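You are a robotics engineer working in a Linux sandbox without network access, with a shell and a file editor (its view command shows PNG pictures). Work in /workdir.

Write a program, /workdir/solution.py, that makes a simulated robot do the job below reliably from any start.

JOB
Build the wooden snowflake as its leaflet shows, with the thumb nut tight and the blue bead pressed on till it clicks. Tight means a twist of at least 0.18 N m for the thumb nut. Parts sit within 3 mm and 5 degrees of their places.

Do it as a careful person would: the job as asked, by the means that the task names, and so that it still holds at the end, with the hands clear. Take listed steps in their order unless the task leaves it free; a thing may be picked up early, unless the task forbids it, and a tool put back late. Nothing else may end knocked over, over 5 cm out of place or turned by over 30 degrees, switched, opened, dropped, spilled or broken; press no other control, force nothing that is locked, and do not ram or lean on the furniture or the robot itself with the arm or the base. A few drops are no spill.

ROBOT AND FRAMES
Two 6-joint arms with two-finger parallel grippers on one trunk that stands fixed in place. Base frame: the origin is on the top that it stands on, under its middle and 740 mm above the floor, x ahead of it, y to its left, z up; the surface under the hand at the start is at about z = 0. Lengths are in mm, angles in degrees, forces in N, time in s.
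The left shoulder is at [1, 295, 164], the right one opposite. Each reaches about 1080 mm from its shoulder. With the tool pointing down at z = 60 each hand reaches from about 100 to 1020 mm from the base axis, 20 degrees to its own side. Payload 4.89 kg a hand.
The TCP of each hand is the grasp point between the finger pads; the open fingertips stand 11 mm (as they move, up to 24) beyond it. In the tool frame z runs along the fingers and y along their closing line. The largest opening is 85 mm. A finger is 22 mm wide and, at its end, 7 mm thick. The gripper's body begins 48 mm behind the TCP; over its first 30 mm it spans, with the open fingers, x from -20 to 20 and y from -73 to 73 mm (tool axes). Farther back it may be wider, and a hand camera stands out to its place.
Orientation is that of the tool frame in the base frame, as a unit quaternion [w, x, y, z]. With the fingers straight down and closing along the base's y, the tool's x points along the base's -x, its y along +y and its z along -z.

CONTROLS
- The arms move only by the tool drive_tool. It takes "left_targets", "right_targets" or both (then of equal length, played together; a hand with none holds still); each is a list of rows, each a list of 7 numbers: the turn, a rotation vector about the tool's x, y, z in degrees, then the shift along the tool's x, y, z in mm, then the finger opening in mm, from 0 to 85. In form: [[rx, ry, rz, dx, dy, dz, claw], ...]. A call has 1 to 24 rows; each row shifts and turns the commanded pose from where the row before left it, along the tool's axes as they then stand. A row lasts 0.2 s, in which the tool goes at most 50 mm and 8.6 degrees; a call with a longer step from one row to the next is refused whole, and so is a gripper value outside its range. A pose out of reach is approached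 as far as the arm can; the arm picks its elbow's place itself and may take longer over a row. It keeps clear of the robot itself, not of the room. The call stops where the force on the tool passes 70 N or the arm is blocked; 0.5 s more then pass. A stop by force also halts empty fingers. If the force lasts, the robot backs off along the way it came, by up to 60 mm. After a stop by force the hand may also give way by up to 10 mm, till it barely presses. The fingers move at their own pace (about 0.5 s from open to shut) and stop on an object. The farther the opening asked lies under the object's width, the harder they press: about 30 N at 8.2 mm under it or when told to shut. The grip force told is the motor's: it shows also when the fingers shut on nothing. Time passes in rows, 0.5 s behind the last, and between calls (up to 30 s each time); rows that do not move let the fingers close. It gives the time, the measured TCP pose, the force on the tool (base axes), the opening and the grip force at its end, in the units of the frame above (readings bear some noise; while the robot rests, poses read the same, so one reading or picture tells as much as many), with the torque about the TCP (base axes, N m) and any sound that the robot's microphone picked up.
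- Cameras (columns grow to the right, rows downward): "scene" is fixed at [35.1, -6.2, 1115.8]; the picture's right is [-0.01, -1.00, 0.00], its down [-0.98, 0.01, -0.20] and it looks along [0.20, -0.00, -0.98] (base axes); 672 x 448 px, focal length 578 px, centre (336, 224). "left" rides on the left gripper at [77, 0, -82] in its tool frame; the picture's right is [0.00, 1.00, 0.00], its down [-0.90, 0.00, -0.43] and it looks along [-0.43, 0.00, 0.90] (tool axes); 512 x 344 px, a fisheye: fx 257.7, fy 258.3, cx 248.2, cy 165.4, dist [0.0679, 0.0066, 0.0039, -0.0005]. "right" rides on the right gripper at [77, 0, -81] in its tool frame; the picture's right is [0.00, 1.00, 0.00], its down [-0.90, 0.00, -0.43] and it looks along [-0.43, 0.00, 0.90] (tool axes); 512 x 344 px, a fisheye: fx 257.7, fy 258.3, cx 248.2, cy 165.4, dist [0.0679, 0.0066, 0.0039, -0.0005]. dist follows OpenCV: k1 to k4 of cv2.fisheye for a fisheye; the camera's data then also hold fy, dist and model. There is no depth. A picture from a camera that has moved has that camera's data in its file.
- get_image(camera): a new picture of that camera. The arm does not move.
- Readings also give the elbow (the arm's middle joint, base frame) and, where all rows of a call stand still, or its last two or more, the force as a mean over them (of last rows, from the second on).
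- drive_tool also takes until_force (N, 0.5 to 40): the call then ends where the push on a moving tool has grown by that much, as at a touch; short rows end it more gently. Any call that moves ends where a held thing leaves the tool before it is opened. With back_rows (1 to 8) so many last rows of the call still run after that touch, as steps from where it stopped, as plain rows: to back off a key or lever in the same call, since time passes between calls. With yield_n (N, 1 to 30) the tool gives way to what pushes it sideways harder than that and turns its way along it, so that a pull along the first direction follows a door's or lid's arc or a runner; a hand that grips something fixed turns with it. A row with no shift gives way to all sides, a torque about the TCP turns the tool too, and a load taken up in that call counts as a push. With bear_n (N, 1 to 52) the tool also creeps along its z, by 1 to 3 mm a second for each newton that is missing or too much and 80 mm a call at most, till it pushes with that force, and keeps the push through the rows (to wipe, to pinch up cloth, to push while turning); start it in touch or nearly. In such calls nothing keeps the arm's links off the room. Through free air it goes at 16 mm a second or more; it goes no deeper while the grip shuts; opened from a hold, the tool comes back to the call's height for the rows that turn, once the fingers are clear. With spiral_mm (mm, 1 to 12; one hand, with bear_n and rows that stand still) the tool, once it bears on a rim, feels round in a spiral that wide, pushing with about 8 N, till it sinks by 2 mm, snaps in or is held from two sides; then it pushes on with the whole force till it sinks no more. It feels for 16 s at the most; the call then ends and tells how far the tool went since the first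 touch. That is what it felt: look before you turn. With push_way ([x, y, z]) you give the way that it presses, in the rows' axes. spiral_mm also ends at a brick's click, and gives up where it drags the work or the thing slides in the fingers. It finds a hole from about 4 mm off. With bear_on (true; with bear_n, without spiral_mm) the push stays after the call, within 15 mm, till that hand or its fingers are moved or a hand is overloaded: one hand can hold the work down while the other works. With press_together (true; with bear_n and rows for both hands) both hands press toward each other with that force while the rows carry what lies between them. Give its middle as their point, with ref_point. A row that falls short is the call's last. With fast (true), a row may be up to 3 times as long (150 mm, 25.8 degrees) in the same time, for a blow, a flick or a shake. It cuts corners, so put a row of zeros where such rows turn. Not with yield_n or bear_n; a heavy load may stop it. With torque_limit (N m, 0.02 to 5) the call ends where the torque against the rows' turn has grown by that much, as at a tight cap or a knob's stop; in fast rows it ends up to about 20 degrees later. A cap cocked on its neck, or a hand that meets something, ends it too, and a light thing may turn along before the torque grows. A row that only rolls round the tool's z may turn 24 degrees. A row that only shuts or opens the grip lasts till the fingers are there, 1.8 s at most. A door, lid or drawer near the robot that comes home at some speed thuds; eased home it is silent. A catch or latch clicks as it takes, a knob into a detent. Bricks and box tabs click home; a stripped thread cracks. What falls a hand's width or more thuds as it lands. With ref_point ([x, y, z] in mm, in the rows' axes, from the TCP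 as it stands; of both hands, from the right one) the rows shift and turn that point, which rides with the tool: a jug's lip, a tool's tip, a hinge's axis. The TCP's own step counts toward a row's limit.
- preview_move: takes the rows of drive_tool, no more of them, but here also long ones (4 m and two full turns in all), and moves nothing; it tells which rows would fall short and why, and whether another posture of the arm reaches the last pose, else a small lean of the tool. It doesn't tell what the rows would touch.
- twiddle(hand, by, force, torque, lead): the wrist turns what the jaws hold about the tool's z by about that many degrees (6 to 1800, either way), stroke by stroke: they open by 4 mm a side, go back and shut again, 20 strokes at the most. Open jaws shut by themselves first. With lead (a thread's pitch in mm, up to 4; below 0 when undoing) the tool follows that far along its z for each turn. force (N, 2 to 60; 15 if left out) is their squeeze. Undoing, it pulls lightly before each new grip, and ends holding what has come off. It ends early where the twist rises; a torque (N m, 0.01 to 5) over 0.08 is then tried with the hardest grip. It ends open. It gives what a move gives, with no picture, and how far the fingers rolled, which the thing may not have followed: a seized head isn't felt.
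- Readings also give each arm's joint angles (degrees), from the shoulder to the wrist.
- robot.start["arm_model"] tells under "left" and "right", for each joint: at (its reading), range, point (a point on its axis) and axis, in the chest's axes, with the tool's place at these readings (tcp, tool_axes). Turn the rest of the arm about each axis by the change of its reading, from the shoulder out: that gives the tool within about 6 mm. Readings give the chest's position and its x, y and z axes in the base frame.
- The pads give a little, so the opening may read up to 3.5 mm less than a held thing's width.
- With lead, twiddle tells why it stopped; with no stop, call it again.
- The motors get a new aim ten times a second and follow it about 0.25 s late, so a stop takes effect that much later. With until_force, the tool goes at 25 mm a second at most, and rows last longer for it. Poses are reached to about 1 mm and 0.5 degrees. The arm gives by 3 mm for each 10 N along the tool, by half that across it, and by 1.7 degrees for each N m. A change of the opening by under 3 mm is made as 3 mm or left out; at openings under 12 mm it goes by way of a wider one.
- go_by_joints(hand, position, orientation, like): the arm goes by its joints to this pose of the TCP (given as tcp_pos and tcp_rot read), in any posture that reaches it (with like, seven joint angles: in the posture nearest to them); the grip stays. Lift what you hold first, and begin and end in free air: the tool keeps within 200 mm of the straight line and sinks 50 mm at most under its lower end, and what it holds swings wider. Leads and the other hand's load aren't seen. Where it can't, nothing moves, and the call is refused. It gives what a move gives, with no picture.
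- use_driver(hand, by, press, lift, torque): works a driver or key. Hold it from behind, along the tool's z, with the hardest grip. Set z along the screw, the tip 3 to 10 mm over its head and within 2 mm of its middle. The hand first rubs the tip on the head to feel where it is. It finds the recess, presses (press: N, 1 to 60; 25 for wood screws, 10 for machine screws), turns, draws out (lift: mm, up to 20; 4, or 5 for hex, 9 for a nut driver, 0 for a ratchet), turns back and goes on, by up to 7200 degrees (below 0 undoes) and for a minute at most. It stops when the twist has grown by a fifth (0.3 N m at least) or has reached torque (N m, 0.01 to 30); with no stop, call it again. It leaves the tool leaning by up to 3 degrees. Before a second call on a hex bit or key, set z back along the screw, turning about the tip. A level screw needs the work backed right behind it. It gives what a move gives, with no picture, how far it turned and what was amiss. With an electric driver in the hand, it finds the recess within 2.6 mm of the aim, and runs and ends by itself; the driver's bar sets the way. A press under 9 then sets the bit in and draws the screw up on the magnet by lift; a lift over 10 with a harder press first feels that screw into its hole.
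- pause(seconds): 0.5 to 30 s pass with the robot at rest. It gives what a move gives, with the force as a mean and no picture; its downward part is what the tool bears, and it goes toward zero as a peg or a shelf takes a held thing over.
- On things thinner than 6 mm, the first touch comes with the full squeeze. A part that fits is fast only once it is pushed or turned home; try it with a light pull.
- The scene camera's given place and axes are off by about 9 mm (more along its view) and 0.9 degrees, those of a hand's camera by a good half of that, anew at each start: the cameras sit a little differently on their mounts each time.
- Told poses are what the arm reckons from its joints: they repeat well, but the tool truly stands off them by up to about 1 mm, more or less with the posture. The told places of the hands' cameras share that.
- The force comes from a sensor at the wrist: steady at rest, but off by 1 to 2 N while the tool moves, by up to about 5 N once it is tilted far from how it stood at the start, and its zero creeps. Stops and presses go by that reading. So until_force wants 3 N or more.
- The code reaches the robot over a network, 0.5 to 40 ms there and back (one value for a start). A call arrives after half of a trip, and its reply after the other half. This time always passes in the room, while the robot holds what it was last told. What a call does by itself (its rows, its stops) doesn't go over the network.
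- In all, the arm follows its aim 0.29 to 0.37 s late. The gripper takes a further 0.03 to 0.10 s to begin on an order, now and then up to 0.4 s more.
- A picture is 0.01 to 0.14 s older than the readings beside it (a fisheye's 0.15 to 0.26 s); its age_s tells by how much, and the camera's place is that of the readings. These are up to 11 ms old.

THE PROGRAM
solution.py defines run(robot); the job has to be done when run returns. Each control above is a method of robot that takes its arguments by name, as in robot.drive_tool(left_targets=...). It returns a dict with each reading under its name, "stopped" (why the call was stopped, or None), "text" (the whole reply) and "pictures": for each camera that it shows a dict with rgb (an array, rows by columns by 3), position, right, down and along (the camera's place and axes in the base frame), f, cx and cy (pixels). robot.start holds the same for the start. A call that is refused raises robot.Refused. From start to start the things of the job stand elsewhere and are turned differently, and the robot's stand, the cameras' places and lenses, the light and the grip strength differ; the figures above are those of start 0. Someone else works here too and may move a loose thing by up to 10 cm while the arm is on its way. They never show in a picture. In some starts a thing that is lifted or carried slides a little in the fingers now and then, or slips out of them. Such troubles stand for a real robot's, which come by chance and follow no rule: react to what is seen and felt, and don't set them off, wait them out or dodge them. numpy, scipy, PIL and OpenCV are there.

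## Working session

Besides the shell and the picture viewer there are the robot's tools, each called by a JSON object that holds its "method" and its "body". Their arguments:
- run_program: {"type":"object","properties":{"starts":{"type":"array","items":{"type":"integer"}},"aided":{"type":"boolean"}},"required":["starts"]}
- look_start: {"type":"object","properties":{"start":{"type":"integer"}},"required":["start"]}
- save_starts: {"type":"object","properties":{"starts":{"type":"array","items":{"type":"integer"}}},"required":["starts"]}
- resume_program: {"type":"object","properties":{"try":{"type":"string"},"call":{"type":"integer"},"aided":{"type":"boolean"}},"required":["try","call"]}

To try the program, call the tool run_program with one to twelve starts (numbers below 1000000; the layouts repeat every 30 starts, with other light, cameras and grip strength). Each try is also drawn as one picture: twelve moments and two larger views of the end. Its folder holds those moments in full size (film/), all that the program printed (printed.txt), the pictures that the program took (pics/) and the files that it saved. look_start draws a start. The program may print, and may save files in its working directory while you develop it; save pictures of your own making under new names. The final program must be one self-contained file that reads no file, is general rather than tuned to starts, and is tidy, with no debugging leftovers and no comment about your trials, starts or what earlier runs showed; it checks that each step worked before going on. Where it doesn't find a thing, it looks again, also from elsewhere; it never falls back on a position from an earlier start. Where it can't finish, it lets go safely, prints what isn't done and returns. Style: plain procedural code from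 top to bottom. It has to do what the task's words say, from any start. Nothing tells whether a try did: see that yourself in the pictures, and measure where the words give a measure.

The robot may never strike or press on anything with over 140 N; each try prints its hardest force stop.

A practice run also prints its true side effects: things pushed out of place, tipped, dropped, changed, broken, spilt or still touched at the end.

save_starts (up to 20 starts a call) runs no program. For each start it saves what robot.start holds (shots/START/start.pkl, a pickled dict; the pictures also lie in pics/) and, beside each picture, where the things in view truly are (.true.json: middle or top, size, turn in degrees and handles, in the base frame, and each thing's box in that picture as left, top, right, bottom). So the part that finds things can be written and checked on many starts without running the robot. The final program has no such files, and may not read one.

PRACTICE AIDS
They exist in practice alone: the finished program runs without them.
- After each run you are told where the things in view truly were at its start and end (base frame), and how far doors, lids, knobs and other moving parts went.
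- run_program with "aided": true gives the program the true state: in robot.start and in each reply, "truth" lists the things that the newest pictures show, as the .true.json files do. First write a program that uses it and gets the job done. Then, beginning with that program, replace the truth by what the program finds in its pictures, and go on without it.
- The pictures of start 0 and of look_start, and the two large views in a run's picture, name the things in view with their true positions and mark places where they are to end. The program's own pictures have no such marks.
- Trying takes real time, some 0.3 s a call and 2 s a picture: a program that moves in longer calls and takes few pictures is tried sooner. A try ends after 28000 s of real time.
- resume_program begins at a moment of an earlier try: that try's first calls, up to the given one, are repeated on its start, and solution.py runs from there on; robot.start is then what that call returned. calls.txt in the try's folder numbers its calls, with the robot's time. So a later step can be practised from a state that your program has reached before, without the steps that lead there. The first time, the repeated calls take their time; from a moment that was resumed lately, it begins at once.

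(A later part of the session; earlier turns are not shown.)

```bash
cd /workdir && sed -n 200,400p src/p4.py && cat src/p5.py
```

```text
    """A rough cost of getting the hand to these poses."""
    position, now = state["aim"][hand]
    rolling = np.abs(wrist_roll(hand, positions, axes) - wrist_roll(hand, position, now))
    swapping = np.linalg.norm(state["aim"][other(hand)][0] - state["parking"][other(hand)][0]) > 15
    return np.maximum(np.linalg.norm(positions - position, axis=-1) / 4, 1.2 * rolling) + 200 * swapping


# ---------------------------------------------------------------- keeping track of the parts

def things(*kinds):
    return [thing for thing in state["things"] if thing["kind"] in kinds]


def hub_pose():
    return things("hub")[0]["pose"]


def footprint(thing):
    arms = state["filled"] if thing["kind"] == "hub" else ()
    return np.vstack([discs(thing["kind"], thing["pose"])]
                     + [discs(pocket_kind(k), pocket_pose(thing["pose"], k)) for k in arms])


def footprints(but=None):
    return np.vstack([np.zeros((0, 3))] + [footprint(thing) for thing in state["things"] if thing is not but])


def forget(thing, reach=150):
    """Strikes a part from the list; its surroundings are then worth a look. What is built is only marked."""
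    if thing["kind"] == "hub" and state["filled"]:
        state["astray"] = True
        return
    state["things"] = [t for t in state["things"] if t is not thing]
    state["wanted"][apart(MAP, thing["pose"]) < reach] = 6.0


def look(hand):
    pause()
    picture = state["robot"].get_image(camera=hand)["pictures"][hand]
    view = make_view(picture, measured(hand), opening(hand), state["mount"][hand], state["colour"][hand])
    return {**view, "hand": hand}


def observe(view):
    """Brings the map and the list of loose parts up to date; returns the parts seen."""
    pixels, distance = project(view, MAP), np.linalg.norm(MAP - view["position"], axis=-1)
    clear = sample(view, "clear", pixels) > 0.99
    mat = clear & (sample(view, "sure mat", pixels) > 0.9)
    close = clear & (distance < min(2 * view["position"][2], 520))
    close[close] = in_sight(view["position"], MAP[close], view["hand"], view["pose"])
    state["mat"] |= mat & (distance < 800)
    state["seen"] |= close

    for thing in state["things"]:
        along = point(discs(thing["kind"], thing["pose"]), FACE[thing["kind"]])
        spots = project(view, along[:, None] + point(circle(4, 4)))
        bare = sample(view, "mat", spots) * sample(view, "clear", spots)
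        if bare.mean() > 0.7 and np.linalg.norm(along[0] - view["position"]) < 1.3 * thing["distance"] + 150:
            forget(thing)

    built = things("hub") if state["filled"] else []
    kinds = [kind for kind in COUNT if state["loose"][kind]]
    seen = detect(view, kinds, np.vstack([np.zeros((0, 3))] + [footprint(hub) for hub in built]))
    for new in seen:
        state["remote"] = np.minimum(state["remote"], apart(MAP, new["pose"]))
        state["explained"] |= painted(footprint(new), 20)
        rivals = [t for t in state["things"] if gap(footprint(t), footprint(new)) < -3
                  or (t["kind"] == new["kind"] and apart(t["pose"], new["pose"]) < 25)]
        if not any(t["kind"] == new["kind"] and t["distance"] < 0.7 * new["distance"]
                   and apart(t["pose"], new["pose"]) < 5 for t in rivals):
            state["things"] = [t for t in state["things"] if not any(t is r for r in rivals)] + [new]

    state["wanted"][close & ndimage.binary_erosion(clear, iterations=14)] *= 0.2
    state["wanted"][close & ndimage.binary_erosion(mat, iterations=2)] = 0
    update_room()
    return seen


def viewing_pose(hand, target, axes, distance, aside=0.0):
    """The pose with these axes from which the camera has the target well in view."""
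    sight = unit(np.array([-0.32, aside, 1.0]))
    return target - axes @ state["camera"][hand][0] - np.asarray(distance)[..., None] * (axes @ sight), axes


def next_viewpoint():
    """The hand and pose that show the most of what is still worth a look."""
    cells, wanted = MAP[::3, ::3].reshape(-1, 3), state["wanted"][::3, ::3].ravel().copy()
    fixed = np.vstack([MAST[:1], pedestal("left")[:1], pedestal("right")[:1]])[:, [0, 1, 3]]
    wanted *= ~on_map(painted(np.vstack([footprints(), fixed]), 10), cells)
    wanted *= np.where(room_gap(np.c_[cells, np.zeros(len(cells))]) > 0, 1, 0.15)
    wanted *= (cells[:, 0] < state["room"]["back"] + 20) & (cells[:, 1] > state["room"]["right"] - 20)
    islands = ndimage.binary_closing(state["mat"], iterations=6) & ~state["mat"]
    wanted = (wanted + 1e-4) * (np.exp(-(state["remote"] / 230) ** 2) * (1 + 30 * islands))[::3, ::3].ravel()
    rng, options = state["random"], []
    cells = cells[rng.choice(len(cells), 400, p=wanted / wanted.sum())]
    for hand in HANDS:
        axes = tool_down(rng.uniform(0, 360, 400), rng.uniform(0, 30, 400), rng.uniform(0, 360, 400))
        positions, _ = viewing_pose(hand, cells, axes, rng.uniform(220, 400, 400))
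        handy = (positions > [150, -np.inf, 120]).all(1) & (SIDE[hand] * positions[:, 1] < 120)
        good = np.flatnonzero(handy & (clearance(hand, positions, axes) > 20))[:120]
        for i, cost in zip(good, effort(hand, positions[good], axes[good])):
            place = positions[i] + axes[i] @ state["camera"][hand][0]
            local = (cells - place) @ axes[i] @ state["camera"][hand][1]
            shown = (np.abs(local[:, 0]) < 1.05 * local[:, 2]) & (np.abs(local[:, 1] / local[:, 2] + 0.2) < 0.36)
            shown &= np.linalg.norm(local, axis=1) < min(1.8 * place[2], 480)
            shown &= in_sight(place, cells, hand, (positions[i], axes[i]))
            options.append((shown.sum() / (350 + cost), hand, (positions[i], axes[i])))
    if not options:
        raise Setback("no place to look from")
    return max(options, key=lambda option: option[0])[1:]


def search(*kinds):
    """Looks around till every loose part of these kinds is on the list."""
    for _ in range(16):
        missing = [kind for kind in kinds if len(things(kind)) < state["loose"][kind]]
        if not missing:
            return
        hand, pose = next_viewpoint()
        travel(hand, pose, 85)
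        state["views"] = state["views"][-11:] + [look(hand)]
        observe(state["views"][-1])
    state["wanted"] += 0.5
    raise Setback("not found: " + ", ".join(missing))


def view_of(hand, target, distance, roll=None, aside=0.0):
    """A picture of the target from as upright a pose as can be had, near this roll of the wrist if given."""
    yaw, lean, way = (a.ravel() for a in np.meshgrid(np.arange(0, 360, 15.0), (0, 15, 30), np.arange(0, 360, 45.0)))
    positions, axes = viewing_pose(hand, target, tool_down(yaw, lean, way), distance, aside)
    cost = effort(hand, positions, axes) if roll is None else 3 * np.abs(wrist_roll(hand, positions, axes) - roll)
    good = np.flatnonzero(clearance(hand, positions, axes) > 8)
    park(other(hand))
    for i in good[np.argsort((cost + 10 * lean + state["random"].uniform(0, 60 * state["tries"], len(cost)))[good])]:
        place = positions[i] + axes[i] @ state["camera"][hand][0]
        if in_sight(place, target + point(circle(50, 6)), hand, (positions[i], axes[i])).all():
            travel(hand, (positions[i], axes[i]), 85)
            return look(hand)
    raise Setback(f"the {hand} hand cannot look there")


def calibrate(hand):
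    """Finds how the hand's camera truly sits, from views of the hub from all sides."""
    search("hub")
    rolls = np.linspace(-140, 140, 5) * (-1 if wrist_roll(hand, *state["aim"][hand]) > 0 else 1)
    points, normals = CONTOUR["hub"]
    sightings = []
    for roll, distance, aside in zip(rolls, (240, 170, 240, 170, 190), (0.3, -0.3, -0.3, 0.3, 0)):
        view = view_of(hand, point(hub_pose(), 12), distance, roll, aside)
        hubs = detect(view, ["hub"], np.zeros((0, 3)))
        if hubs:
            things("hub")[0]["pose"] = hubs[0]["pose"]
            state["views"].append(view)
            full = fit_outline(view, "hub", hubs[0]["pose"], slack=8, reaches=(6, 5, 3, 2, 1.5))[0]
            sightings.append((view, *find_edges(view, "light", points, normals, full, 1.5), full[2]))
    if len(sightings) < 4:
        forget(things("hub")[0])
        raise Setback("the hub was not where it had been")

    def misfit(q):
        errors = [q[:6] / [8, 8, 8, 1, 1, 1], q[10:] / 0.02]
        for (view, edges, across, _, usable, yaw), stray in zip(sightings, q[10:].reshape(-1, 3)):
            aim(view, q[:6])
            hub = posed(points, [q[6], q[7], yaw + wrap(q[8] - yaw, 45), FACE["hub"], 0, 0]) + stray
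            errors.append((((edges - project(view, hub)) * across).sum(1) - q[9])[usable])
        return np.concatenate(errors)

    first = np.r_[state["mount"][hand], hub_pose(), 0.25, np.zeros(3 * len(sightings))]
    result = least_squares(misfit, least_squares(misfit, first).x, loss="soft_l1", f_scale=0.3)
    if np.percentile(np.abs(result.fun), 85) > 0.6 or np.abs(result.x[10:]).max() > 1.2:
        raise Setback("the views of the hub do not agree")
    state["mount"][hand] = result.x[:6]
    things("hub")[0]["pose"] = result.x[6:9]


def survey():
    """Reads the pictures so far anew, with the cameras calibrated."""
    state.update({name: np.zeros(MAP.shape[:2], bool) for name in ("mat", "seen", "explained")})
    state["wanted"], state["things"] = np.ones(MAP.shape[:2]), []
    state["remote"] = apart(MAP, measured("left")[0] / 2 + measured("right")[0] / 2)
    for view in state["first views"] + state["views"]:
        aim(view, state["mount"][view["hand"]])
        observe(view)
    choose_parking()


# ---------------------------------------------------------------- choosing grips and places

# Where a part may be taken: along its axis, how wide it is there, how high the fingertips stay,
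# and the turns of the tool against the part. The first of each kind, unturned, is the one to fit it with.
GRIPS = {
    "hub": [(0, 6, 28, range(0, 360, 20))],
    "long": [(-5.8, 35.5, 1.5, (0, 180)), (46, 24.5, 1.5, (0, 180)), (-44, 10, 1.5, (0, 180)),
             (47, 24.5, 1.5, (25, 155, 205, 335))],
    "short": [(27.5, 19.5, 2.0, (0, 180)), (0, 15.6, 1.5, (0, 180)), (-28, 9, 1.5, (0, 180)),
              (0, 74.7, 1.5, (90, 270)), (28.5, 19.5, 1.5, (25, 155, 205, 335))],
    "cover": [(0, 34, 6.0, range(0, 360, 20))],
    "nut": [(0, 27.5, 2.5, range(0, 360, 20))],
    "bead": [(0, 18, 1.5, range(0, 360, 20))],
}
SQUEEZE = 9.0
HOVER = 30.0    # how far outside its pocket an arm is held to be measured


def grip_choices(kind, upright):
    """Grips as tool poses in the part's own frame, with the opening to come in with and a cost."""
    choices = []
    for number, (along, width, floor, turns) in enumerate(GRIPS[kind]):
        sideways = (0, -14, 14) if width < 20 and not SYMMETRY[kind] == 45 else (0,)
        for twist, lean, tilt, play in itertools.product(turns, (0, -15, 15, -30, 30, -42, 42), sideways, (14, 7)):
            fitting = lean == tilt == 0 and (SYMMETRY[kind] != 360 or number == twist == 0)
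            if (upright and not fitting) or width + play > 85 or (kind == "bead" and tilt):
                continue
            axes = tool_down(twist) @ turn([0, lean, 0]) @ turn([tilt, 0, 0])
            drop = np.abs(axes[2]) @ [11, (width + play) / 2 + 7 * bool(tilt), 0]
            tips = np.array([along, 0, floor + drop]) + point(axes[:, 0]) * lean / 5.5
            choices.append({"position": tips - fingertip(width) * axes[:, 2], "axes": axes, "width": width,
                            "open": width + play, "along": along,
                            "cost": abs(lean) * 4 + abs(tilt) * 25 + 40 * number + 60 * (play < 10)})
    return choices


def grip_pose(grip, pose):
    """The hand's pose for a grip on a part at this pose, or at many."""
    pose = np.asarray(pose, float)
    spin = turn(pose[..., 2:3] * UP)
    return point(pose) + spin @ grip["position"], spin @ grip["axes"]


def finger_discs(position, axes, width):
    """Where the fingers come down, as far up as they can meet a part."""
    balls = np.array([(x, side * (width / 2 + 4), fingertip(width) - z, 4.5)
                      for side in (-1, 1) for x in (-7.5, 0, 7.5) for z in (0, 14)])
    return on_tool(position, axes, balls)[..., [0, 1, 3]]


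def approach_room(hand, position, axes, width, others):
    """The least room left while the open hand comes down to these poses among the discs of other parts."""
    return np.minimum.reduce([clearance(hand, position, axes, width), clearance(hand, position + 40 * UP, axes, width),
                              gap(finger_discs(position, axes, width), others) - 1.5])


def best_grips(thing, hands, fitting):
    """The grips that can be had on this part, cheapest first: cost, hand, grip."""
    grips = grip_choices(thing["kind"], fitting)
    stacked = {key: np.array([grip[key] for grip in grips]) for key in ("position", "axes", "open")}
    spin = turn(thing["pose"][2] * UP)
    positions, axes = point(thing["pose"]) + stacked["position"] @ spin.T, spin @ stacked["axes"]
    others, options = footprints(thing), []
    for hand, width in itertools.product(hands, set(stacked["open"])):
        chosen = np.flatnonzero(stacked["open"] == width)
        room = approach_room(hand, positions[chosen], axes[chosen], width, others)
        costs = effort(hand, positions[chosen], axes[chosen]) + 15 * np.maximum(8 - room, 0)
        options += [(cost + grips[i]["cost"] + state["random"].uniform(0, 60 * state["tries"]), hand, grips[i])
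                    for i, free, cost in zip(chosen, room, costs) if free > 0]
    return sorted(options, key=lambda option: option[0])


def served(hand, hubs):
    """For the hub at each of these poses, which pockets the hand can fill."""
    answers = []
    for pocket in range(16):
        grip = grip_choices(pocket_kind(pocket), True)[0]
        seat, hover = (grip_pose(grip, pocket_pose(hubs, pocket, out)) for out in (0, HOVER))
        answers.append(np.minimum(clearance(hand, *seat, grip["open"]),
                                  clearance(hand, hover[0] + CARRY * UP, hover[1], grip["open"])) > 2)
    return np.stack(answers, -1)


def choose_site():
    """Where to build: where the hub lies if there is room and both hands reach, else the handiest such place."""
    hub = things("hub")[0]
    places = grid(np.arange(200, 430, 25.0), np.arange(-450, 451, 25.0), 0).reshape(-1, 3) + hub["pose"][2] * UP
    places = np.vstack([hub["pose"], places])
    rim = point(places, 0)[:, None] + point(circle(FLAKE_RADIUS, 24), 6)
    rim = np.concatenate([rim, 0 * rim[..., :1]], -1)
    free = np.minimum(room_gap(rim).min(-1), gap(rim, np.vstack([MAST, pedestal("left"), pedestal("right")])))
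    left, right = (served(hand, places) for hand in HANDS)
    crowd = sum(gap(np.c_[places[:, :2], np.full(len(places), FLAKE_RADIUS + 10)][:, None], footprint(t)) < 0
                for t in state["things"] if t is not hub)
    cost = (20 * np.maximum(12 - free, 0) + 100 * (~(left | right)).sum(1) + crowd + apart(places, hub["pose"]) / 200
            + np.maximum(14 - left.sum(1), 0) + np.maximum(14 - right.sum(1), 0))
    cost += (~on_map(state["mat"] | state["explained"], rim)).sum(1)
    cost[0] -= 3
    return places[np.argmin(cost)]


def spare_places(thing, hands, site):
    """Free poses for a part, off the building site, where one of these hands can take it to fit it; best first."""
    kind, rng = thing["kind"], state["random"]
    cells = MAP[state["mat"] & (MAP[..., 0] > 60) & (apart(MAP, site) < 560)]
    poses = cells[rng.integers(len(cells), size=4000)] + rng.uniform(0, 360, (4000, 1)) * UP
    flat = discs(kind, poses)
    bare = on_map(ndimage.distance_transform_edt(state["mat"]) * CELL, flat)
    free = np.minimum((bare - flat[..., 2]).min(-1) + 5, gap(flat, np.vstack([footprints(), [[*site[:2], FLAKE_RADIUS]]])))
    poses, free = poses[free > 20][:700], free[free > 20][:700]
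    grip = grip_choices(kind, True)[0]
    room = np.max([clearance(hand, *grip_pose(grip, poses), 85.0) for hand in hands], 0)
    cost = apart(poses, thing["pose"]) + apart(poses, site) / 2 + 6 * np.maximum(45 - np.minimum(free, room), 0)
    cost += np.abs(wrap(poses[:, 2] - thing["pose"][2])) / 2
    return poses[room > 10][np.argsort(cost[room > 10])]
```

```bash
cd /workdir && cat src/p6.py
```

```text
# ---------------------------------------------------------------- taking and putting down

def holding(hand, width):
    return abs(opening(hand) - width + 0.8) < 3.2 and reading(hand, "gripper_force") > 6


def held_pose():
    """The held part's pose and its height above the table, from the hand's readings."""
    held = state["held"]
    position, axes = measured(held["hand"])
    yaw = bearing((axes @ held["axes"].T)[:, 0])
    origin = position - turn(yaw * UP) @ held["position"]
    return np.array([*origin[:2], yaw]), origin[2]


def note_grip(pose, height):
    """Records how the hand stands to the held part, which is at this pose and height."""
    held, back = state["held"], turn(-pose[2] * UP)
    position, axes = measured(held["hand"])
    held["position"], held["axes"] = back @ (position - point(pose, height)), back @ axes


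def carrying_pose(pose, height):
    position, axes = grip_pose(state["held"], pose)
    return position + height * UP, axes


def take(hand, thing, grip):
    """Has a close look at the part, grips it and lifts it."""
    kind, target = thing["kind"], point(thing["pose"], FACE[thing["kind"]])
    position, axes = grip_pose(grip, thing["pose"])
    width = max(grip["open"], 65)
    stances = [viewing_pose(hand, target, axes, 180)[0], position + 60 * UP, position + 110 * UP]
    stances = [p for p in stances if p[2] > position[2] + 35 and clearance(hand, p, axes, width) > 0]
    if stances:
        travel(hand, (stances[0], axes), width)
    seen = observe(look(hand) if stances else view_of(hand, target, 220))
    seen = [t for t in seen if t["kind"] == kind and apart(t["pose"], thing["pose"]) < 12]
    if not seen:
        forget(thing)
        raise Setback(f"the {kind} part is not where it was")
    pose, period = seen[0]["pose"].copy(), SYMMETRY[kind]
    pose[2] = thing["pose"][2] + (wrap(pose[2] - thing["pose"][2], period) if period else 0)
    thing = min(things(kind), key=lambda t: apart(t["pose"], pose))
    position, axes = grip_pose(grip, pose)
    if approach_room(hand, position, axes, grip["open"], footprints(thing)) < -1:
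        raise Setback(f"no room for this grip on the {kind} part")

    above = position + CARRY * UP, axes
    if not stances:
        travel(hand, above, grip["open"])
    settle(hand, above, grip["open"])
    if not lower_to(hand, position[2], 9):
        raise Setback(f"the fingers met something beside the {kind} part")
    if abs(measured(hand)[0][2] - position[2]) > 0.7:
        shift(hand, (position[2] - measured(hand)[0][2]) * UP)
    set_fingers(hand, grip["width"] - SQUEEZE)
    if not holding(hand, grip["width"]):
        set_fingers(hand, grip["open"])
        raise Setback(f"the fingers missed the {kind} part")

    state["things"] = [t for t in state["things"] if t is not thing]
    state["held"] = {**grip, "hand": hand, "kind": kind}
    position, axes = measured(hand)
    closing = unit(point(axes[:, 1]))
    pose += closing * (closing @ (position + fingertip(grip["width"]) * axes[:, 2] - point(pose)))
    note_grip(pose, 0.0)
    if not shift(hand, CARRY * UP, step=15) or not holding(hand, grip["width"]):
        raise Setback(f"the {kind} part slipped out")


def let_go(width=None):
    """Opens the fingers and draws the hand up."""
    held, state["held"] = state["held"], None
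    set_fingers(held["hand"], width or held["open"])
    shift(held["hand"], 42 * UP)


def put_down(pose):
    held = state["held"]
    travel(held["hand"], carrying_pose(pose, CARRY))
    if not holding(held["hand"], held["width"]):
        raise Setback(f"the {held['kind']} part slipped out")
    lower_to(held["hand"], carrying_pose(pose, 0.3)[0][2], 8)
    state["things"].append({"kind": held["kind"], "pose": held_pose()[0], "distance": 400})
    let_go()


def first_fit(hand, grip, poses):
    """The first of these poses at which the hand can put a part down with this grip."""
    room = approach_room(hand, *grip_pose(grip, poses), grip["open"], footprints())
    return poses[np.argmax(room > 5)] if np.any(room > 5) else None


def move_aside(thing, hands, site):
    """Moves a part to a free place where one of these hands can take it well; tells whether there was a way."""
    places = spare_places(thing, hands, site)
    for _, hand, grip in best_grips(thing, HANDS, False)[:40]:
        if first_fit(hand, grip, places) is not None:
            take(hand, thing, grip)
            put_aside(hands, site)
            return True
    return False


def put_aside(hands, site):
    held = state["held"]
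    place = first_fit(held["hand"], held, spare_places({**held, "pose": held_pose()[0]}, hands, site))
    if place is None:
        raise Setback(f"no free place for the {held['kind']} part")
    put_down(place)


def recover():
    """After a setback: sets down what is still held, notes what was lost, and gets the hands into free air."""
    held = state["held"]
    for hand in HANDS:
        if not held and reading(hand, "gripper_force") > 6:
            set_fingers(hand, opening(hand) + 8)
        rise = 25 + CARRY - measured(hand)[0][2] + (0 if held and held["hand"] == hand else 15)
        if things("hub") and apart(measured(hand)[0], hub_pose()) < 25:
            rise = 32 + STUD_TOP + 10 - measured(hand)[0][2]
        if rise > 3:
            shift(hand, rise * UP, step=15)
    if held and holding(held["hand"], held["width"]):
        put_aside(HANDS, state["site"])
    elif held:
        forget({**held, "pose": held_pose()[0]})
        let_go()


def attempt(step, *arguments):
    """Repeats a step till it reports that it is done, recovering from setbacks."""
    state["tries"], troubled = 0, False
    for _ in range(40):
        try:
            if troubled:
                recover()
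            troubled = False
            if step(*arguments) is not False:
                return
        except Setback as setback:
            state["tries"], troubled = state["tries"] + 1, True
            print(f"{step.__name__}: {setback}")
            if state["tries"] >= 12:
                break
    raise Setback(f"{step.__name__} does not succeed")


# ---------------------------------------------------------------- the building site

def clear_site():
    """Does one thing towards having the hub on the site with nothing else around; tells whether that is so now."""
    search(*COUNT)
    if state["astray"]:
        find_flake(nearest_hand())
    hub = things("hub")[0]
    if state["filled"] or apart(hub["pose"], state["site"]) < 12:
        state["site"] = hub["pose"]
    site = state["site"]
    ground = np.array([[*site[:2], FLAKE_RADIUS + 8]])
    if len(state["filled"]) == 16:
        return True
    crowd = [t for t in state["things"] if t is not hub and gap(footprint(t), ground) < 0]
    if crowd:
        if not any(move_aside(thing, HANDS, site) for thing in crowd):
            raise Setback("the site cannot be cleared")
        return False
    if site is hub["pose"]:
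        return True
    for _, hand, grip in best_grips(hub, HANDS, True):
        if clearance(hand, *grip_pose(grip, site), grip["open"]) > 5:
            take(hand, hub, grip)
            put_down(site)
            return False
    raise Setback("the hub cannot be moved")


def uncovered(view, kind, pose, cover):
    """Which contour points of a part lie clear of an outline in the picture."""
    pixels = project(view, posed(CONTOUR[kind][0], [*pose, FACE[kind], 0, 0]))
    return np.array([cover is None or cv2.pointPolygonTest(cover, tuple(p), True) < -6 for p in pixels])


def track_hub(view, cover=None):
    """Measures the hub anew, roughly by its arms, then by its rim and its empty pockets.

    cover is the outline, in the picture, of something that hides a part of it.
    """
    hub = things("hub")[0]
    pose, reaches = hub["pose"], (7, 5, 3, 2, 1.5)
    if len(state["filled"]) > 8:
        keep = np.isin(POCKET_OF, list(state["filled"])) & uncovered(view, "flake", pose, cover)
        pose, reaches = fit_outline(view, "flake", pose, keep=keep, reaches=(8, 7, 5, 4))[0][:3], (3, 2, 1.5)
    keep = uncovered(view, "hub", pose, cover)
    for pocket in state["filled"]:
        local = CONTOUR["hub"][0] @ turn(22.5 * pocket * UP)
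        keep &= (local[:, 0] < 0) | (np.abs(local[:, 1]) > (7.5 if pocket % 2 else 9.5))
    full, visible, fitting = fit_outline(view, "hub", pose, keep=keep, reaches=reaches)
    state["astray"] = visible * keep.sum() < 20 or fitting < 0.7
    if state["astray"]:
        raise Setback("the hub is not where it was")
    hub["pose"] = full[:3] if len(state["filled"]) < 14 else np.r_[full[:2], pose[2]]


def find_flake(hand, roll=None):
    """Looks from above for the hub with what is fitted to it, wherever it may have been pushed."""
    hub = things("hub")[0]
    view = view_of(hand, point(hub["pose"], 12), 270 + 15 * state["tries"], roll)
    outlines = [OUTLINE["hub"]] + [laid(OUTLINE[pocket_kind(k)], pocket_pose(0 * UP, k, PLAY)) for k in state["filled"]]
    found = match(view, "hub", hub["pose"] - 300, hub["pose"] + 300, 2.0, outlines)
    if not len(found):
        raise Setback("the snowflake is not in view")
    pose = found[0]
    alike = [k for k in range(0, 16, 2) if {(pocket + k) % 16 for pocket in state["filled"]} == state["filled"]]
    pose[2] = hub["pose"][2] + wrap(pose[2] - hub["pose"][2], 360 / len(alike))
    hub["pose"] = pose
    track_hub(view)
    observe(view)
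    return view


def nearest_hand():
    """The hand to look at the hub with: the one in use, and the other after each setback."""
    hand = min(HANDS, key=lambda hand: apart(state["aim"][hand][0], hub_pose()))
    return other(hand) if state["tries"] % 3 == 2 else hand


# ---------------------------------------------------------------- the arms of the snowflake

TENON = {"long": -45.0, "short": -28.0}    # the tenon's middle along the arm
TOUCH = 10.0    # an arm held this high has its tenon on the hub's face


def measure_held(view):
    """Fits the held arm in the picture; returns its full pose, or None if it has shifted badly."""
    held = state["held"]
    pose, height = held_pose()
    along = CONTOUR[held["kind"]][0][:, 0]
    keep = (along < held["position"][0] - 8) & (along > along.min() + 0.2)    # the tenon's end blurs into its side
    fits = [fit_outline(view, held["kind"], pose, height + 12, 1.5, keep, (*wide, 4, 2.5, 1.5, 1.5))
            for wide in ((), (8, 6))]
    full, visible, fitting = max(fits, key=lambda fit: fit[2])
    good = visible > 0.5 and fitting > 0.7 and abs(full[3] - 12 - height) < 2.5 and np.abs(full[4:]).max() < 3
    return full if good else None


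def line_up(hand, pose):
    """Trims the hand's pose till the held arm's tenon stands over its place in this pose."""
    along, across = heading(pose[2]), heading(pose[2] + 90)
    tenon = TENON[state["held"]["kind"]]
    lever = state["held"]["position"][0] - tenon
    for _ in range(6):
        now = held_pose()[0]
        error = point(pose) + tenon * along - point(now) - tenon * heading(now[2])
        twist = wrap(pose[2] - now[2])
        position, axes = state["aim"][hand]
        if abs(error @ along) > 0.9 or abs(error @ across) > 0.65 or abs(twist) > 0.9:
            glide(hand, (position + point(pose) - point(now), turn(twist * UP) @ axes))
        elif abs(error @ across) > 0.22:
            glide(hand, (position, turn(-np.degrees(error @ across / lever) * UP) @ axes))
        else:
            return


def seat_arm(hand, pocket):
    """Lowers the held arm into the pocket and lets go once the picture shows it lying level."""
    kind = pocket_kind(pocket)
    travel(hand, carrying_pose(pocket_pose(hub_pose(), pocket, HOVER), CARRY))
    view = look(hand)
    full = measure_held(view)
    if full is None:
        raise Setback("the arm has shifted in the fingers")
    note_grip(full[:3], held_pose()[1])
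    shape = project(view, posed(point(OUTLINE[kind]), full))
    track_hub(view, shape.astype(np.float32))
    observe(view)
    place = pocket_pose(hub_pose(), pocket, PLAY)
    if gap(discs(kind, place), footprints(things("hub")[0])) < 3:
        raise Setback("something lies in the arm's place")

    glide(hand, carrying_pose(place, TOUCH + 3.5))
    line_up(hand, place)
    lower_to(hand, carrying_pose(place, 0.3)[0][2], 6)
    view = look(hand)
    pose, height = held_pose()
    keep = outside_hub(kind) & (CONTOUR[kind][0][:, 0] < state["held"]["position"][0] - 8)
    full, visible, fitting = fit_outline(view, kind, pose, height + 12, keep=keep, reaches=(4, 2.5, 1.5))
    if height > 2.5 or fitting < 0.7 or apart(full, pose) > 1.2:
        raise Setback("the arm did not drop into its pocket")
    shift(hand, -max((point(pose) - point(place)) @ heading(place[2]) + PLAY - 0.1, 0) * heading(place[2]))
    state["filled"].add(pocket)
    state["loose"][kind] -= 1
    state["loose"]["hub"] = 0
    let_go(state["held"]["width"] + (12 if kind == "long" else 5))


def fit_arm(kind):
    """Does one thing towards fitting one more arm of this kind; tells whether it is fitted now."""
    if not clear_site():
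        return False
    hub = hub_pose()
    empty = [k for k in range(16) if pocket_kind(k) == kind and k not in state["filled"]]
    reach = {hand: served(hand, hub) for hand in HANDS}
    hands = [hand for hand in HANDS if reach[hand][empty].any()]
    options = []
    for thing in things(kind):
        for (cost, hand, grip), pocket in itertools.product(best_grips(thing, hands, True), empty):
            if reach[hand][pocket]:
                start, end = grip_pose(grip, thing["pose"]), grip_pose(grip, pocket_pose(hub, pocket))
                cost += max(apart(start[0], end[0]) / 4, 1.2 * abs(wrist_roll(hand, *start) - wrist_roll(hand, *end)))
                options.append((cost - 150 * (not reach[other(hand)][pocket]), hand, thing, grip, pocket))
    if not options:
        if not hands or not any(move_aside(thing, hands, hub) for thing in things(kind)):
            raise Setback(f"no {kind} arm can be reached")
        return False
    _, hand, thing, grip, pocket = min(options, key=lambda option: option[0])
    take(hand, thing, grip)
    seat_arm(hand, pocket)
    return True
```

```bash
cd /workdir && cat src/p7.py src/p8.py dev/dbg.py dev/ed.py
```

```text
def arm_poses():
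    """Where the fitted arms lie, by their pockets, from as many views as it takes."""
    poses, hand = {}, nearest_hand()
    for roll in (None, -90, 90, 0):
        view = find_flake(hand, roll)
        for pocket in state["filled"] - set(poses):
            kind = pocket_kind(pocket)
            full, visible, fitting = fit_outline(view, kind, pocket_pose(hub_pose(), pocket, PLAY),
                                                 keep=outside_hub(kind), reaches=(5, 4, 3, 2, 1.5))
            if visible > 0.8 and fitting > 0.8:
                poses[pocket] = full[:3]
        if len(poses) == len(state["filled"]):
            return poses
    raise Setback("an arm is not seen in its pocket")


def head_grips(kind):
    return [grip for grip in grip_choices(kind, False)
            if grip["along"] > 20 and grip["open"] < grip["width"] + 10 and abs(grip["axes"][2, 1]) < 0.1]


def straddle(hand, grip, pose):
    """Sets the open fingers down on both sides of a fitted arm's head."""
    position, axes = grip_pose(grip, pose)
    travel(hand, (position + (CARRY + 5) * UP, axes), grip["open"])
    settle(hand, (position + 16 * UP, axes))
    if not lower_to(hand, position[2], 7):
        raise Setback("the fingers came down on an arm")


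def true_up():
    """Pushes home the fitted arms that have crept outwards; tells whether there were none."""
    poses = arm_poses()
    errors = {pocket: point(pocket_pose(hub_pose(), pocket)) - point(pose) for pocket, pose in poses.items()}
    out = {pocket: -error @ heading(poses[pocket][2]) for pocket, error in errors.items()}
    crept = sorted((pocket for pocket in out if out[pocket] > 1.6), key=out.get)
    for pocket in sorted(crept[-4:]):
        options = []
        for hand, grip in itertools.product(HANDS, head_grips(pocket_kind(pocket))):
            pose = grip_pose(grip, poses[pocket])
            if approach_room(hand, *pose, grip["open"], footprints(things("hub")[0])) > 0:
                options.append((effort(hand, *pose) + grip["cost"], hand, grip))
        if not options:
            raise Setback("an arm that has crept out cannot be reached")
        _, hand, grip = min(options, key=lambda option: option[0])
        straddle(hand, grip, poses[pocket])
        set_fingers(hand, grip["width"] - 4)
        shift(hand, (0.3 - out[pocket]) * heading(poses[pocket][2]))
        set_fingers(hand, grip["open"])
        shift(hand, 42 * UP)
    return not crept


# ---------------------------------------------------------------- cover, nut and bead

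ABOVE_STUD = STUD_TOP + 8
TOP = {"cover": 16, "nut": 12, "bead": 18}
REST = {"cover": 12, "nut": 33.5, "bead": 43}    # how far down the stud each goes by its own weight
TIGHT = 0.29    # N m: well over what is asked, well under where the fingers slip


def stud_poses(hand, grip):
    """The poses over the stud at which this hand can both look and set a round part on, handiest first."""
    poses = point(hub_pose()) + np.arange(0, 360, 10.0)[:, None] * UP
    positions, axes = grip_pose(grip, poses)
    room = np.minimum(clearance(hand, positions + 12 * UP, axes, 85.0),
                      clearance(hand, positions + ABOVE_STUD * UP - 45 * axes[..., 0], axes, grip["open"]))
    cost = effort(hand, positions, axes) + 15 * np.maximum(15 - room, 0)
    return poses[room > 2][np.argsort(cost[room > 2])]


def fetch(kind):
    """Does one thing towards holding this round part ready for the stud; returns the hand once it does."""
    if not clear_site():
        return None
    thing = min(things(kind), key=lambda t: apart(t["pose"], hub_pose()))
    hands = [hand for hand in HANDS if len(stud_poses(hand, grip_choices(kind, True)[0]))]
    options = best_grips(thing, hands, True)
    if not options:
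        if not hands or not move_aside(thing, hands, hub_pose()):
            raise Setback(f"the {kind} cannot be reached")
        return None
    _, hand, grip = options[0]
    take(hand, thing, grip)
    return hand


def hold_over_stud(hand):
    """Checks the held round part and the hub in one picture, and brings the part to just above the stud."""
    kind = state["held"]["kind"]
    yaw = stud_poses(hand, state["held"])[0][2]
    position, axes = carrying_pose([*hub_pose()[:2], yaw], ABOVE_STUD)
    travel(hand, (position - 45 * axes[:, 0], axes))
    view = look(hand)
    pose, height = held_pose()
    if kind == "bead":
        full, fitting = fit_bead(view, pose, height)[0], 1    # the pads' reflections fray its silhouette
    else:
        full, _, fitting = fit_outline(view, "hole", pose, height + TOP[kind], reaches=(6, 4, 2.5, 2))
    if fitting < 0.6 or apart(full, pose) > 2:
        raise Setback(f"the {kind} has shifted in the fingers")
    note_grip(np.r_[full[:2], pose[2]], height)
    shape = project(view, posed(point(OUTLINE[kind]), [*pose, height + FACE[kind], 0, 0]))
    track_hub(view, shape.astype(np.float32))
    settle(hand, carrying_pose([*hub_pose()[:2], yaw], STUD_TOP + 4), tolerance=0.6)
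    if not holding(hand, state["held"]["width"]):
        raise Setback(f"the {kind} slipped out")


def sink(hand, height, force):
    """Lowers the held part to this height, or till it resists; returns the height it got to."""
    lower_to(hand, measured(hand)[0][2] - held_pose()[1] + height, force)
    return held_pose()[1]


def thread_on(kind):
    """Does one thing towards having a round part on the stud; tells whether it is there now.

    Where the part catches on the stud's tip it is tried again a little to each side.
    """
    hand = fetch(kind)
    if not hand:
        return False
    hold_over_stud(hand)
    position, axes = state["aim"][hand]
    state["clicked"] = False
    for offset in (0 * UP, *point(circle(0.9, 5)), *point(circle(1.8, 8))):
        if offset.any():
            shift(hand, (position[2] - state["aim"][hand][0][2]) * UP)
            settle(hand, (position + offset, axes), tolerance=0.6)
        if any(sink(hand, REST[kind] + 0.3, force) < REST[kind] + 1.8 for force in (6, 10)):
            state["loose"][kind] = 0
            let_go()
            return True
    raise Setback(f"the {kind} does not go over the stud")


def turning_poses(hand, angles, height):
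    """The hand upright over the stud, rolled clockwise by these angles from the middle of the wrist's range."""
    return as_poses(hand, np.array([[*hub_pose()[:2], height, 0, 0, 2 * SIDE[hand] * angle] for angle in angles]))


def choose_hold():
    """The hand to turn the nut and its stroke, and the pocket and grip by which the other stops the snowflake."""
    angles, options = np.arange(-150, 151, 15.0), []
    for hand, pocket, grip in itertools.product(HANDS, range(0, 16, 2), head_grips("long")):
        pose = grip_pose(grip, pocket_pose(hub_pose(), pocket, PLAY))
        room = approach_room(other(hand), *pose, grip["open"], footprints(things("hub")[0]))
        if room > 2:
            free = np.minimum(*(clearance(hand, *turning_poses(hand, angles, z), 45.0, pose) for z in (54, 100)))
            for stroke, in ndimage.find_objects(ndimage.label(free > 5)[0]):
                worth = np.ptp(angles[stroke]) + 4 * min(room, 15) + 4 * min(np.median(free[stroke]), 50)
                worth -= grip["cost"] / 4 + state["random"].uniform(0, 60 * state["tries"])
                options.append((worth, hand, angles[stroke][[0, -1]], pocket, grip))
    options = [option for option in options if np.ptp(option[2]) >= 90]
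    if not options:
        raise Setback("the hands cannot both work at the snowflake")
    return max(options, key=lambda option: option[0])[1:]


def wrist_angle(hand):
    return SIDE[hand] * wrist_roll(hand, *state["aim"][hand])


def roll_to(hand, angle, step, **options):
    """Rolls the tool on the spot to this clockwise angle of the wrist."""
    (position, axes), by = state["aim"][hand], angle - wrist_angle(hand)
    angles = np.linspace(0, by, int(abs(by) / step) + 2)[1:]
    return drive(hand, [(position, axes @ turn(a * UP)) for a in angles], **options)


def turn_nut(hand, stroke):
    """One stroke on the nut, from open fingers to open fingers; tells whether the nut is tight.

    The fingers bear down a little, which keeps the hub from riding about and shaking its arms loose.
    """
    width, height = GRIPS["nut"][0][1], 57.5
    roll_to(hand, stroke[0], 20)
    positions, axes = turning_poses(hand, stroke[:1], height)
    settle(hand, (positions[0], axes[0]), tolerance=0.7)
    pause()
    idle = reading(hand, "moment")[2]
    set_fingers(hand, width - SQUEEZE)
    if not holding(hand, width):
        raise Setback("the fingers missed the nut")
    if not state["snug"]:
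        shift(hand, -3 * UP)
        state["snug"] = not roll_to(hand, stroke[1], 10, torque_limit=0.1)
    twist = 0
    while state["snug"] and twist < TIGHT and wrist_angle(hand) < stroke[1]:
        position, axes = state["aim"][hand]
        drive(hand, [(position, axes @ turn(2.5 * UP))] * 4)
        twist = reading(hand, "moment")[2] - idle
        state["slack turns"] = 0 if twist > 0.1 else state["slack turns"] + 1
        state["snug"] = state["slack turns"] % 14 < 13
    shift(hand, (measured(hand)[0][2] - state["aim"][hand][0][2]) * UP, width + 12)
    return twist >= TIGHT


def tighten_nut():
    """Screws the nut down by a few strokes, with the other hand as a stop; tells whether it is tight."""
    if not true_up():
        return False
    hand, stroke, pocket, grip = choose_hold()
    find_flake(other(hand))
    straddle(other(hand), grip, pocket_pose(hub_pose(), pocket, PLAY))
    (high,), (axes,) = turning_poses(hand, stroke[:1], 100)
    follow(hand, (high, axes), 60)
    track_hub(look(hand))
    settle(hand, (point(hub_pose(), 80), axes), GRIPS["nut"][0][1] + 12)
    if not lower_to(hand, 57.5, 7):
        raise Setback("the fingers came down on the nut")
    tight = any(turn_nut(hand, stroke) for _ in range(int(1300 / np.ptp(stroke))))
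    shift(hand, 45 * UP)
    park(hand)
    shift(other(hand), 42 * UP)
    return tight


def press_bead():
    """Presses the bead home with the shut fingers, harder and harder till it clicks."""
    grip = grip_choices("bead", True)[0]
    hands = [hand for hand in (nearest_hand(), *HANDS) if len(stud_poses(hand, grip))]
    if not hands:
        raise Setback("the bead cannot be reached")
    hand = hands[0]
    find_flake(hand)
    axes = grip_pose(grip, stud_poses(hand, grip)[0])[1]
    top = REST["bead"] + TOP["bead"] + fingertip(0)
    travel(hand, (point(hub_pose(), top + 25), axes), 0)
    settle(hand, (point(hub_pose(), top + 6), axes))
    if lower_to(hand, top - 6, 5):
        state["loose"]["bead"] = 1
        raise Setback("the bead is not on the stud")
    for force in (20, 35, 52):
        if not state["clicked"]:
            drive(hand, [state["aim"][hand]] * 8, bear_n=force)
    shift(hand, 35 * UP)
    if not state["clicked"]:
        raise Setback("the bead has not clicked")


# ---------------------------------------------------------------- the job

def begin(robot):
    start = robot.start
    state.update({"robot": robot, "reply": start, "random": np.random.default_rng(0), "held": None, "tries": 0,
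                  "things": [], "loose": dict(COUNT), "filled": set(), "astray": False, "snug": False, "clicked": False, "slack turns": 0,
                  "views": [], "first views": []})
    for name in ("aim", "width", "mount", "colour", "camera", "parking"):
        state[name] = {}
    for hand in HANDS:
        picture, (position, axes) = start["pictures"][hand], measured(hand)
        state["aim"][hand], state["width"][hand] = (position, axes), 85.0
        state["mount"][hand], state["colour"][hand] = np.zeros(6), mat_colour(picture["rgb"])
        view = make_view(picture, (position, axes), opening(hand), np.zeros(6), state["colour"][hand])
        state["camera"][hand] = (view["position"] - position) @ axes, axes.T @ view["axes"]
        state["first views"].append({**view, "hand": hand})
    survey()


def run(robot):
    begin(robot)
    for hand in HANDS:
        attempt(calibrate, hand)
    survey()
    attempt(search, *COUNT)
    state["site"] = choose_site()
    for kind in ("long", "short"):
        for _ in range(8):
            attempt(fit_arm, kind)
    attempt(true_up)
    attempt(thread_on, "cover")
    attempt(thread_on, "nut")
    attempt(tighten_nut)
    attempt(thread_on, "bead")
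    attempt(press_bead)
    attempt(true_up)
    for hand in HANDS:
        attempt(park, hand)


# ======================= development aids
import sys, pickle, time as _time
np.set_printoptions(precision=2, suppress=True, linewidth=200)
_log = open('log.txt', 'w')
def log(*a):
    print(f"[{state['reply']['t']:.0f}]", *a, file=_log, flush=True)
_pics = [0]
def _wrap(name, show):
    f = globals()[name]
    def g(*a, **k):
        r = f(*a, **k); show(r, *a, **k); return r
    g.__name__ = name; globals()[name] = g
_mv = make_view
def make_view(picture, pose, width, mount, colour):
    v = _mv(picture, pose, width, mount, colour); _pics[0] += 1; v['n'] = _pics[0]
    p = {k: x for k, x in picture.items() if k != 'rgb'}
    pickle.dump(dict(p, jpg=cv2.imencode('.png', picture['rgb'][..., ::-1])[1], pose=pose, width=width, mount=mount, colour=colour,
                     things=state['things'], held=state['held'], filled=state['filled']), open(f'v{_pics[0]}.pkl', 'wb'))
    return v
_wrap('observe', lambda r, v: log('obs', v['n'], v['hand'], v['position'].round(), 'seen', ''.join(t['kind'][0] for t in r), 'list', ''.join(sorted(t['kind'][0] for t in state['things']))))
_wrap('calibrate', lambda r, h: log('calib', h, state['mount'][h], hub_pose()))
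_wrap('choose_site', lambda r: log('site', r, hub_pose(), state['room']))
_wrap('take', lambda r, h, t, g: log('took', h, t['kind'], t['pose'], 'cost', g['cost'], 'w', opening(h), reading(h, 'gripper_force'), state['held']['position']))
_wrap('put_down', lambda r, p: log('put', p))
_wrap('plan', lambda r, h, g, w: len(r) > 2 and log('plan', h, len(r), r[:, :3].round().tolist()))
_wrap('track_hub', lambda r, v, *a: log('hub', v['n'], hub_pose()))
_fo = fit_outline
def fit_outline(view, kind, pose, height=None, slack=1e-3, keep=None, reaches=(5, 3, 2, 1.5)):
    r = _fo(view, kind, pose, height, slack, keep, reaches)
    if kind == "hole": keep = np.ones(1)
    if keep is not None and sys._getframe(1).f_code.co_name != "arm_poses":
        d = (point(r[0]) - point(pose)) @ turn(pose[2] * UP)
        log('  fit', view['n'], kind, 'd', d[:2], round(r[0][2] - pose[2], 2), 'z', round(r[0][3] - (height or 12), 2), r[0][4:], 'vis', round(r[1], 2), 'fit', round(r[2], 2), keep.sum())
    return r
_lu = line_up
def line_up(hand, pose):
    t = state['reply']['t']; _lu(hand, pose); now = held_pose()[0]; te = TENON[state['held']['kind']]
    log('  lineup', round(state['reply']['t'] - t, 1), ((point(now) + te * heading(now[2]) - point(pose) - te * heading(pose[2])) @ turn(pose[2] * UP))[:2], round(wrap(now[2] - pose[2]), 2))
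_wrap('seat_arm', lambda r, h, k: log('SEATED', h, k))
_dr = drive
def drive(hand, poses, width=None, **o):
    r = _dr(hand, poses, width, **o)
    x = [l[:200] for l in state['reply']['text'].split('\n') if not l.startswith(('left_', 'right_', 'chest', 't:', 'head pan')) and 'joints allow' not in l]
    if x or not r: log('  drive', hand, measured(hand)[0], reading(hand, 'ft_force'), x)
    return r
_print = print
def print(*a, **k):
    if 'file' not in k: log('!!', *a); _print(f"[{state['reply']['t']:.0f}]", *a)
    else: _print(*a, **k)

import zlib
def dump_state(*a):
    d = {k: v for k, v in state.items() if k not in ('robot', 'reply', 'views', 'first views')}
    open(f"s{state['reply']['t']:07.1f}.pkz", 'wb').write(zlib.compress(pickle.dumps(d)))
_wrap('attempt', dump_state)
def restore(robot, blob):
    import base64
    state.update(pickle.loads(zlib.decompress(base64.b64decode(blob))))
    state.update({'robot': robot, 'reply': robot.start, 'views': [], 'first views': []})
def _show(hand, tag): log('  '+tag, hand, wrist_roll(hand, *measured(hand)).round(1), opening(hand), measured(hand)[0], reading(hand, 'ft_force'), reading(hand, 'moment')[2], reading(other(hand), 'ft_force'))
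_wrap('turn_nut', lambda r, h, s: _show(h, f'stroke {r} {state["snug"]}'))
_wrap('choose_hold', lambda r: log('hold', r[0], r[1], r[2], r[3]['cost']))
_wrap('sink', lambda r, h, z, f: _show(h, f'sink {r:.1f} {held_pose()[0][:2] - hub_pose()[:2]}'))
def _radii(r):
    log('RAD', hub_pose(), ' '.join('%.1f/%.1f' % tuple(((point(r[k]) - point(pocket_pose(hub_pose(), k))) @ turn(r[k][2] * UP))[:2]) for k in sorted(r)))
_wrap('arm_poses', _radii)
_fb = fit_bead
def fit_bead(view, pose, base=0.0):
    r = _fb(view, pose, base)
    if base: log('  bead', view['n'], r[0][:2] - pose[:2], r[1:])
    return r
_dr2 = drive
def drive(hand, poses, width=None, **o):
    r = _dr2(hand, poses, width, **o)
    if state.get('snug') and len(poses) == 4 and reading(hand, 'gripper_force') > 6 and measured(hand)[0][2] > 45: _show(hand, 'step')
    return r
def _truth(tag):
    t = state['reply'].get('truth')
    if t: log(tag, [(x.get('name'), x.get('middle') or x.get('top')) for x in t if 'arm' not in str(x.get('name'))])
_wrap('press_bead', lambda r: _show(nearest_hand(), 'pressed'))
_ls = least_squares
def least_squares(*a, **k):
    r = _ls(*a, **k)
    if 'loss' in k: log('  strays', np.abs(r.x[10:]).max().round(2), np.percentile(np.abs(r.fun), 85).round(2))
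    return r
def sub(path, old, new, count=1):
    s=open(path).read(); assert old in s, (path, old); open(path,'w').write(s.replace(old,new,count))
p1,p2,p3,p4,p5,p6,p7,p8=[f'/workdir/src/p{i}.py' for i in range(1,9)]
```

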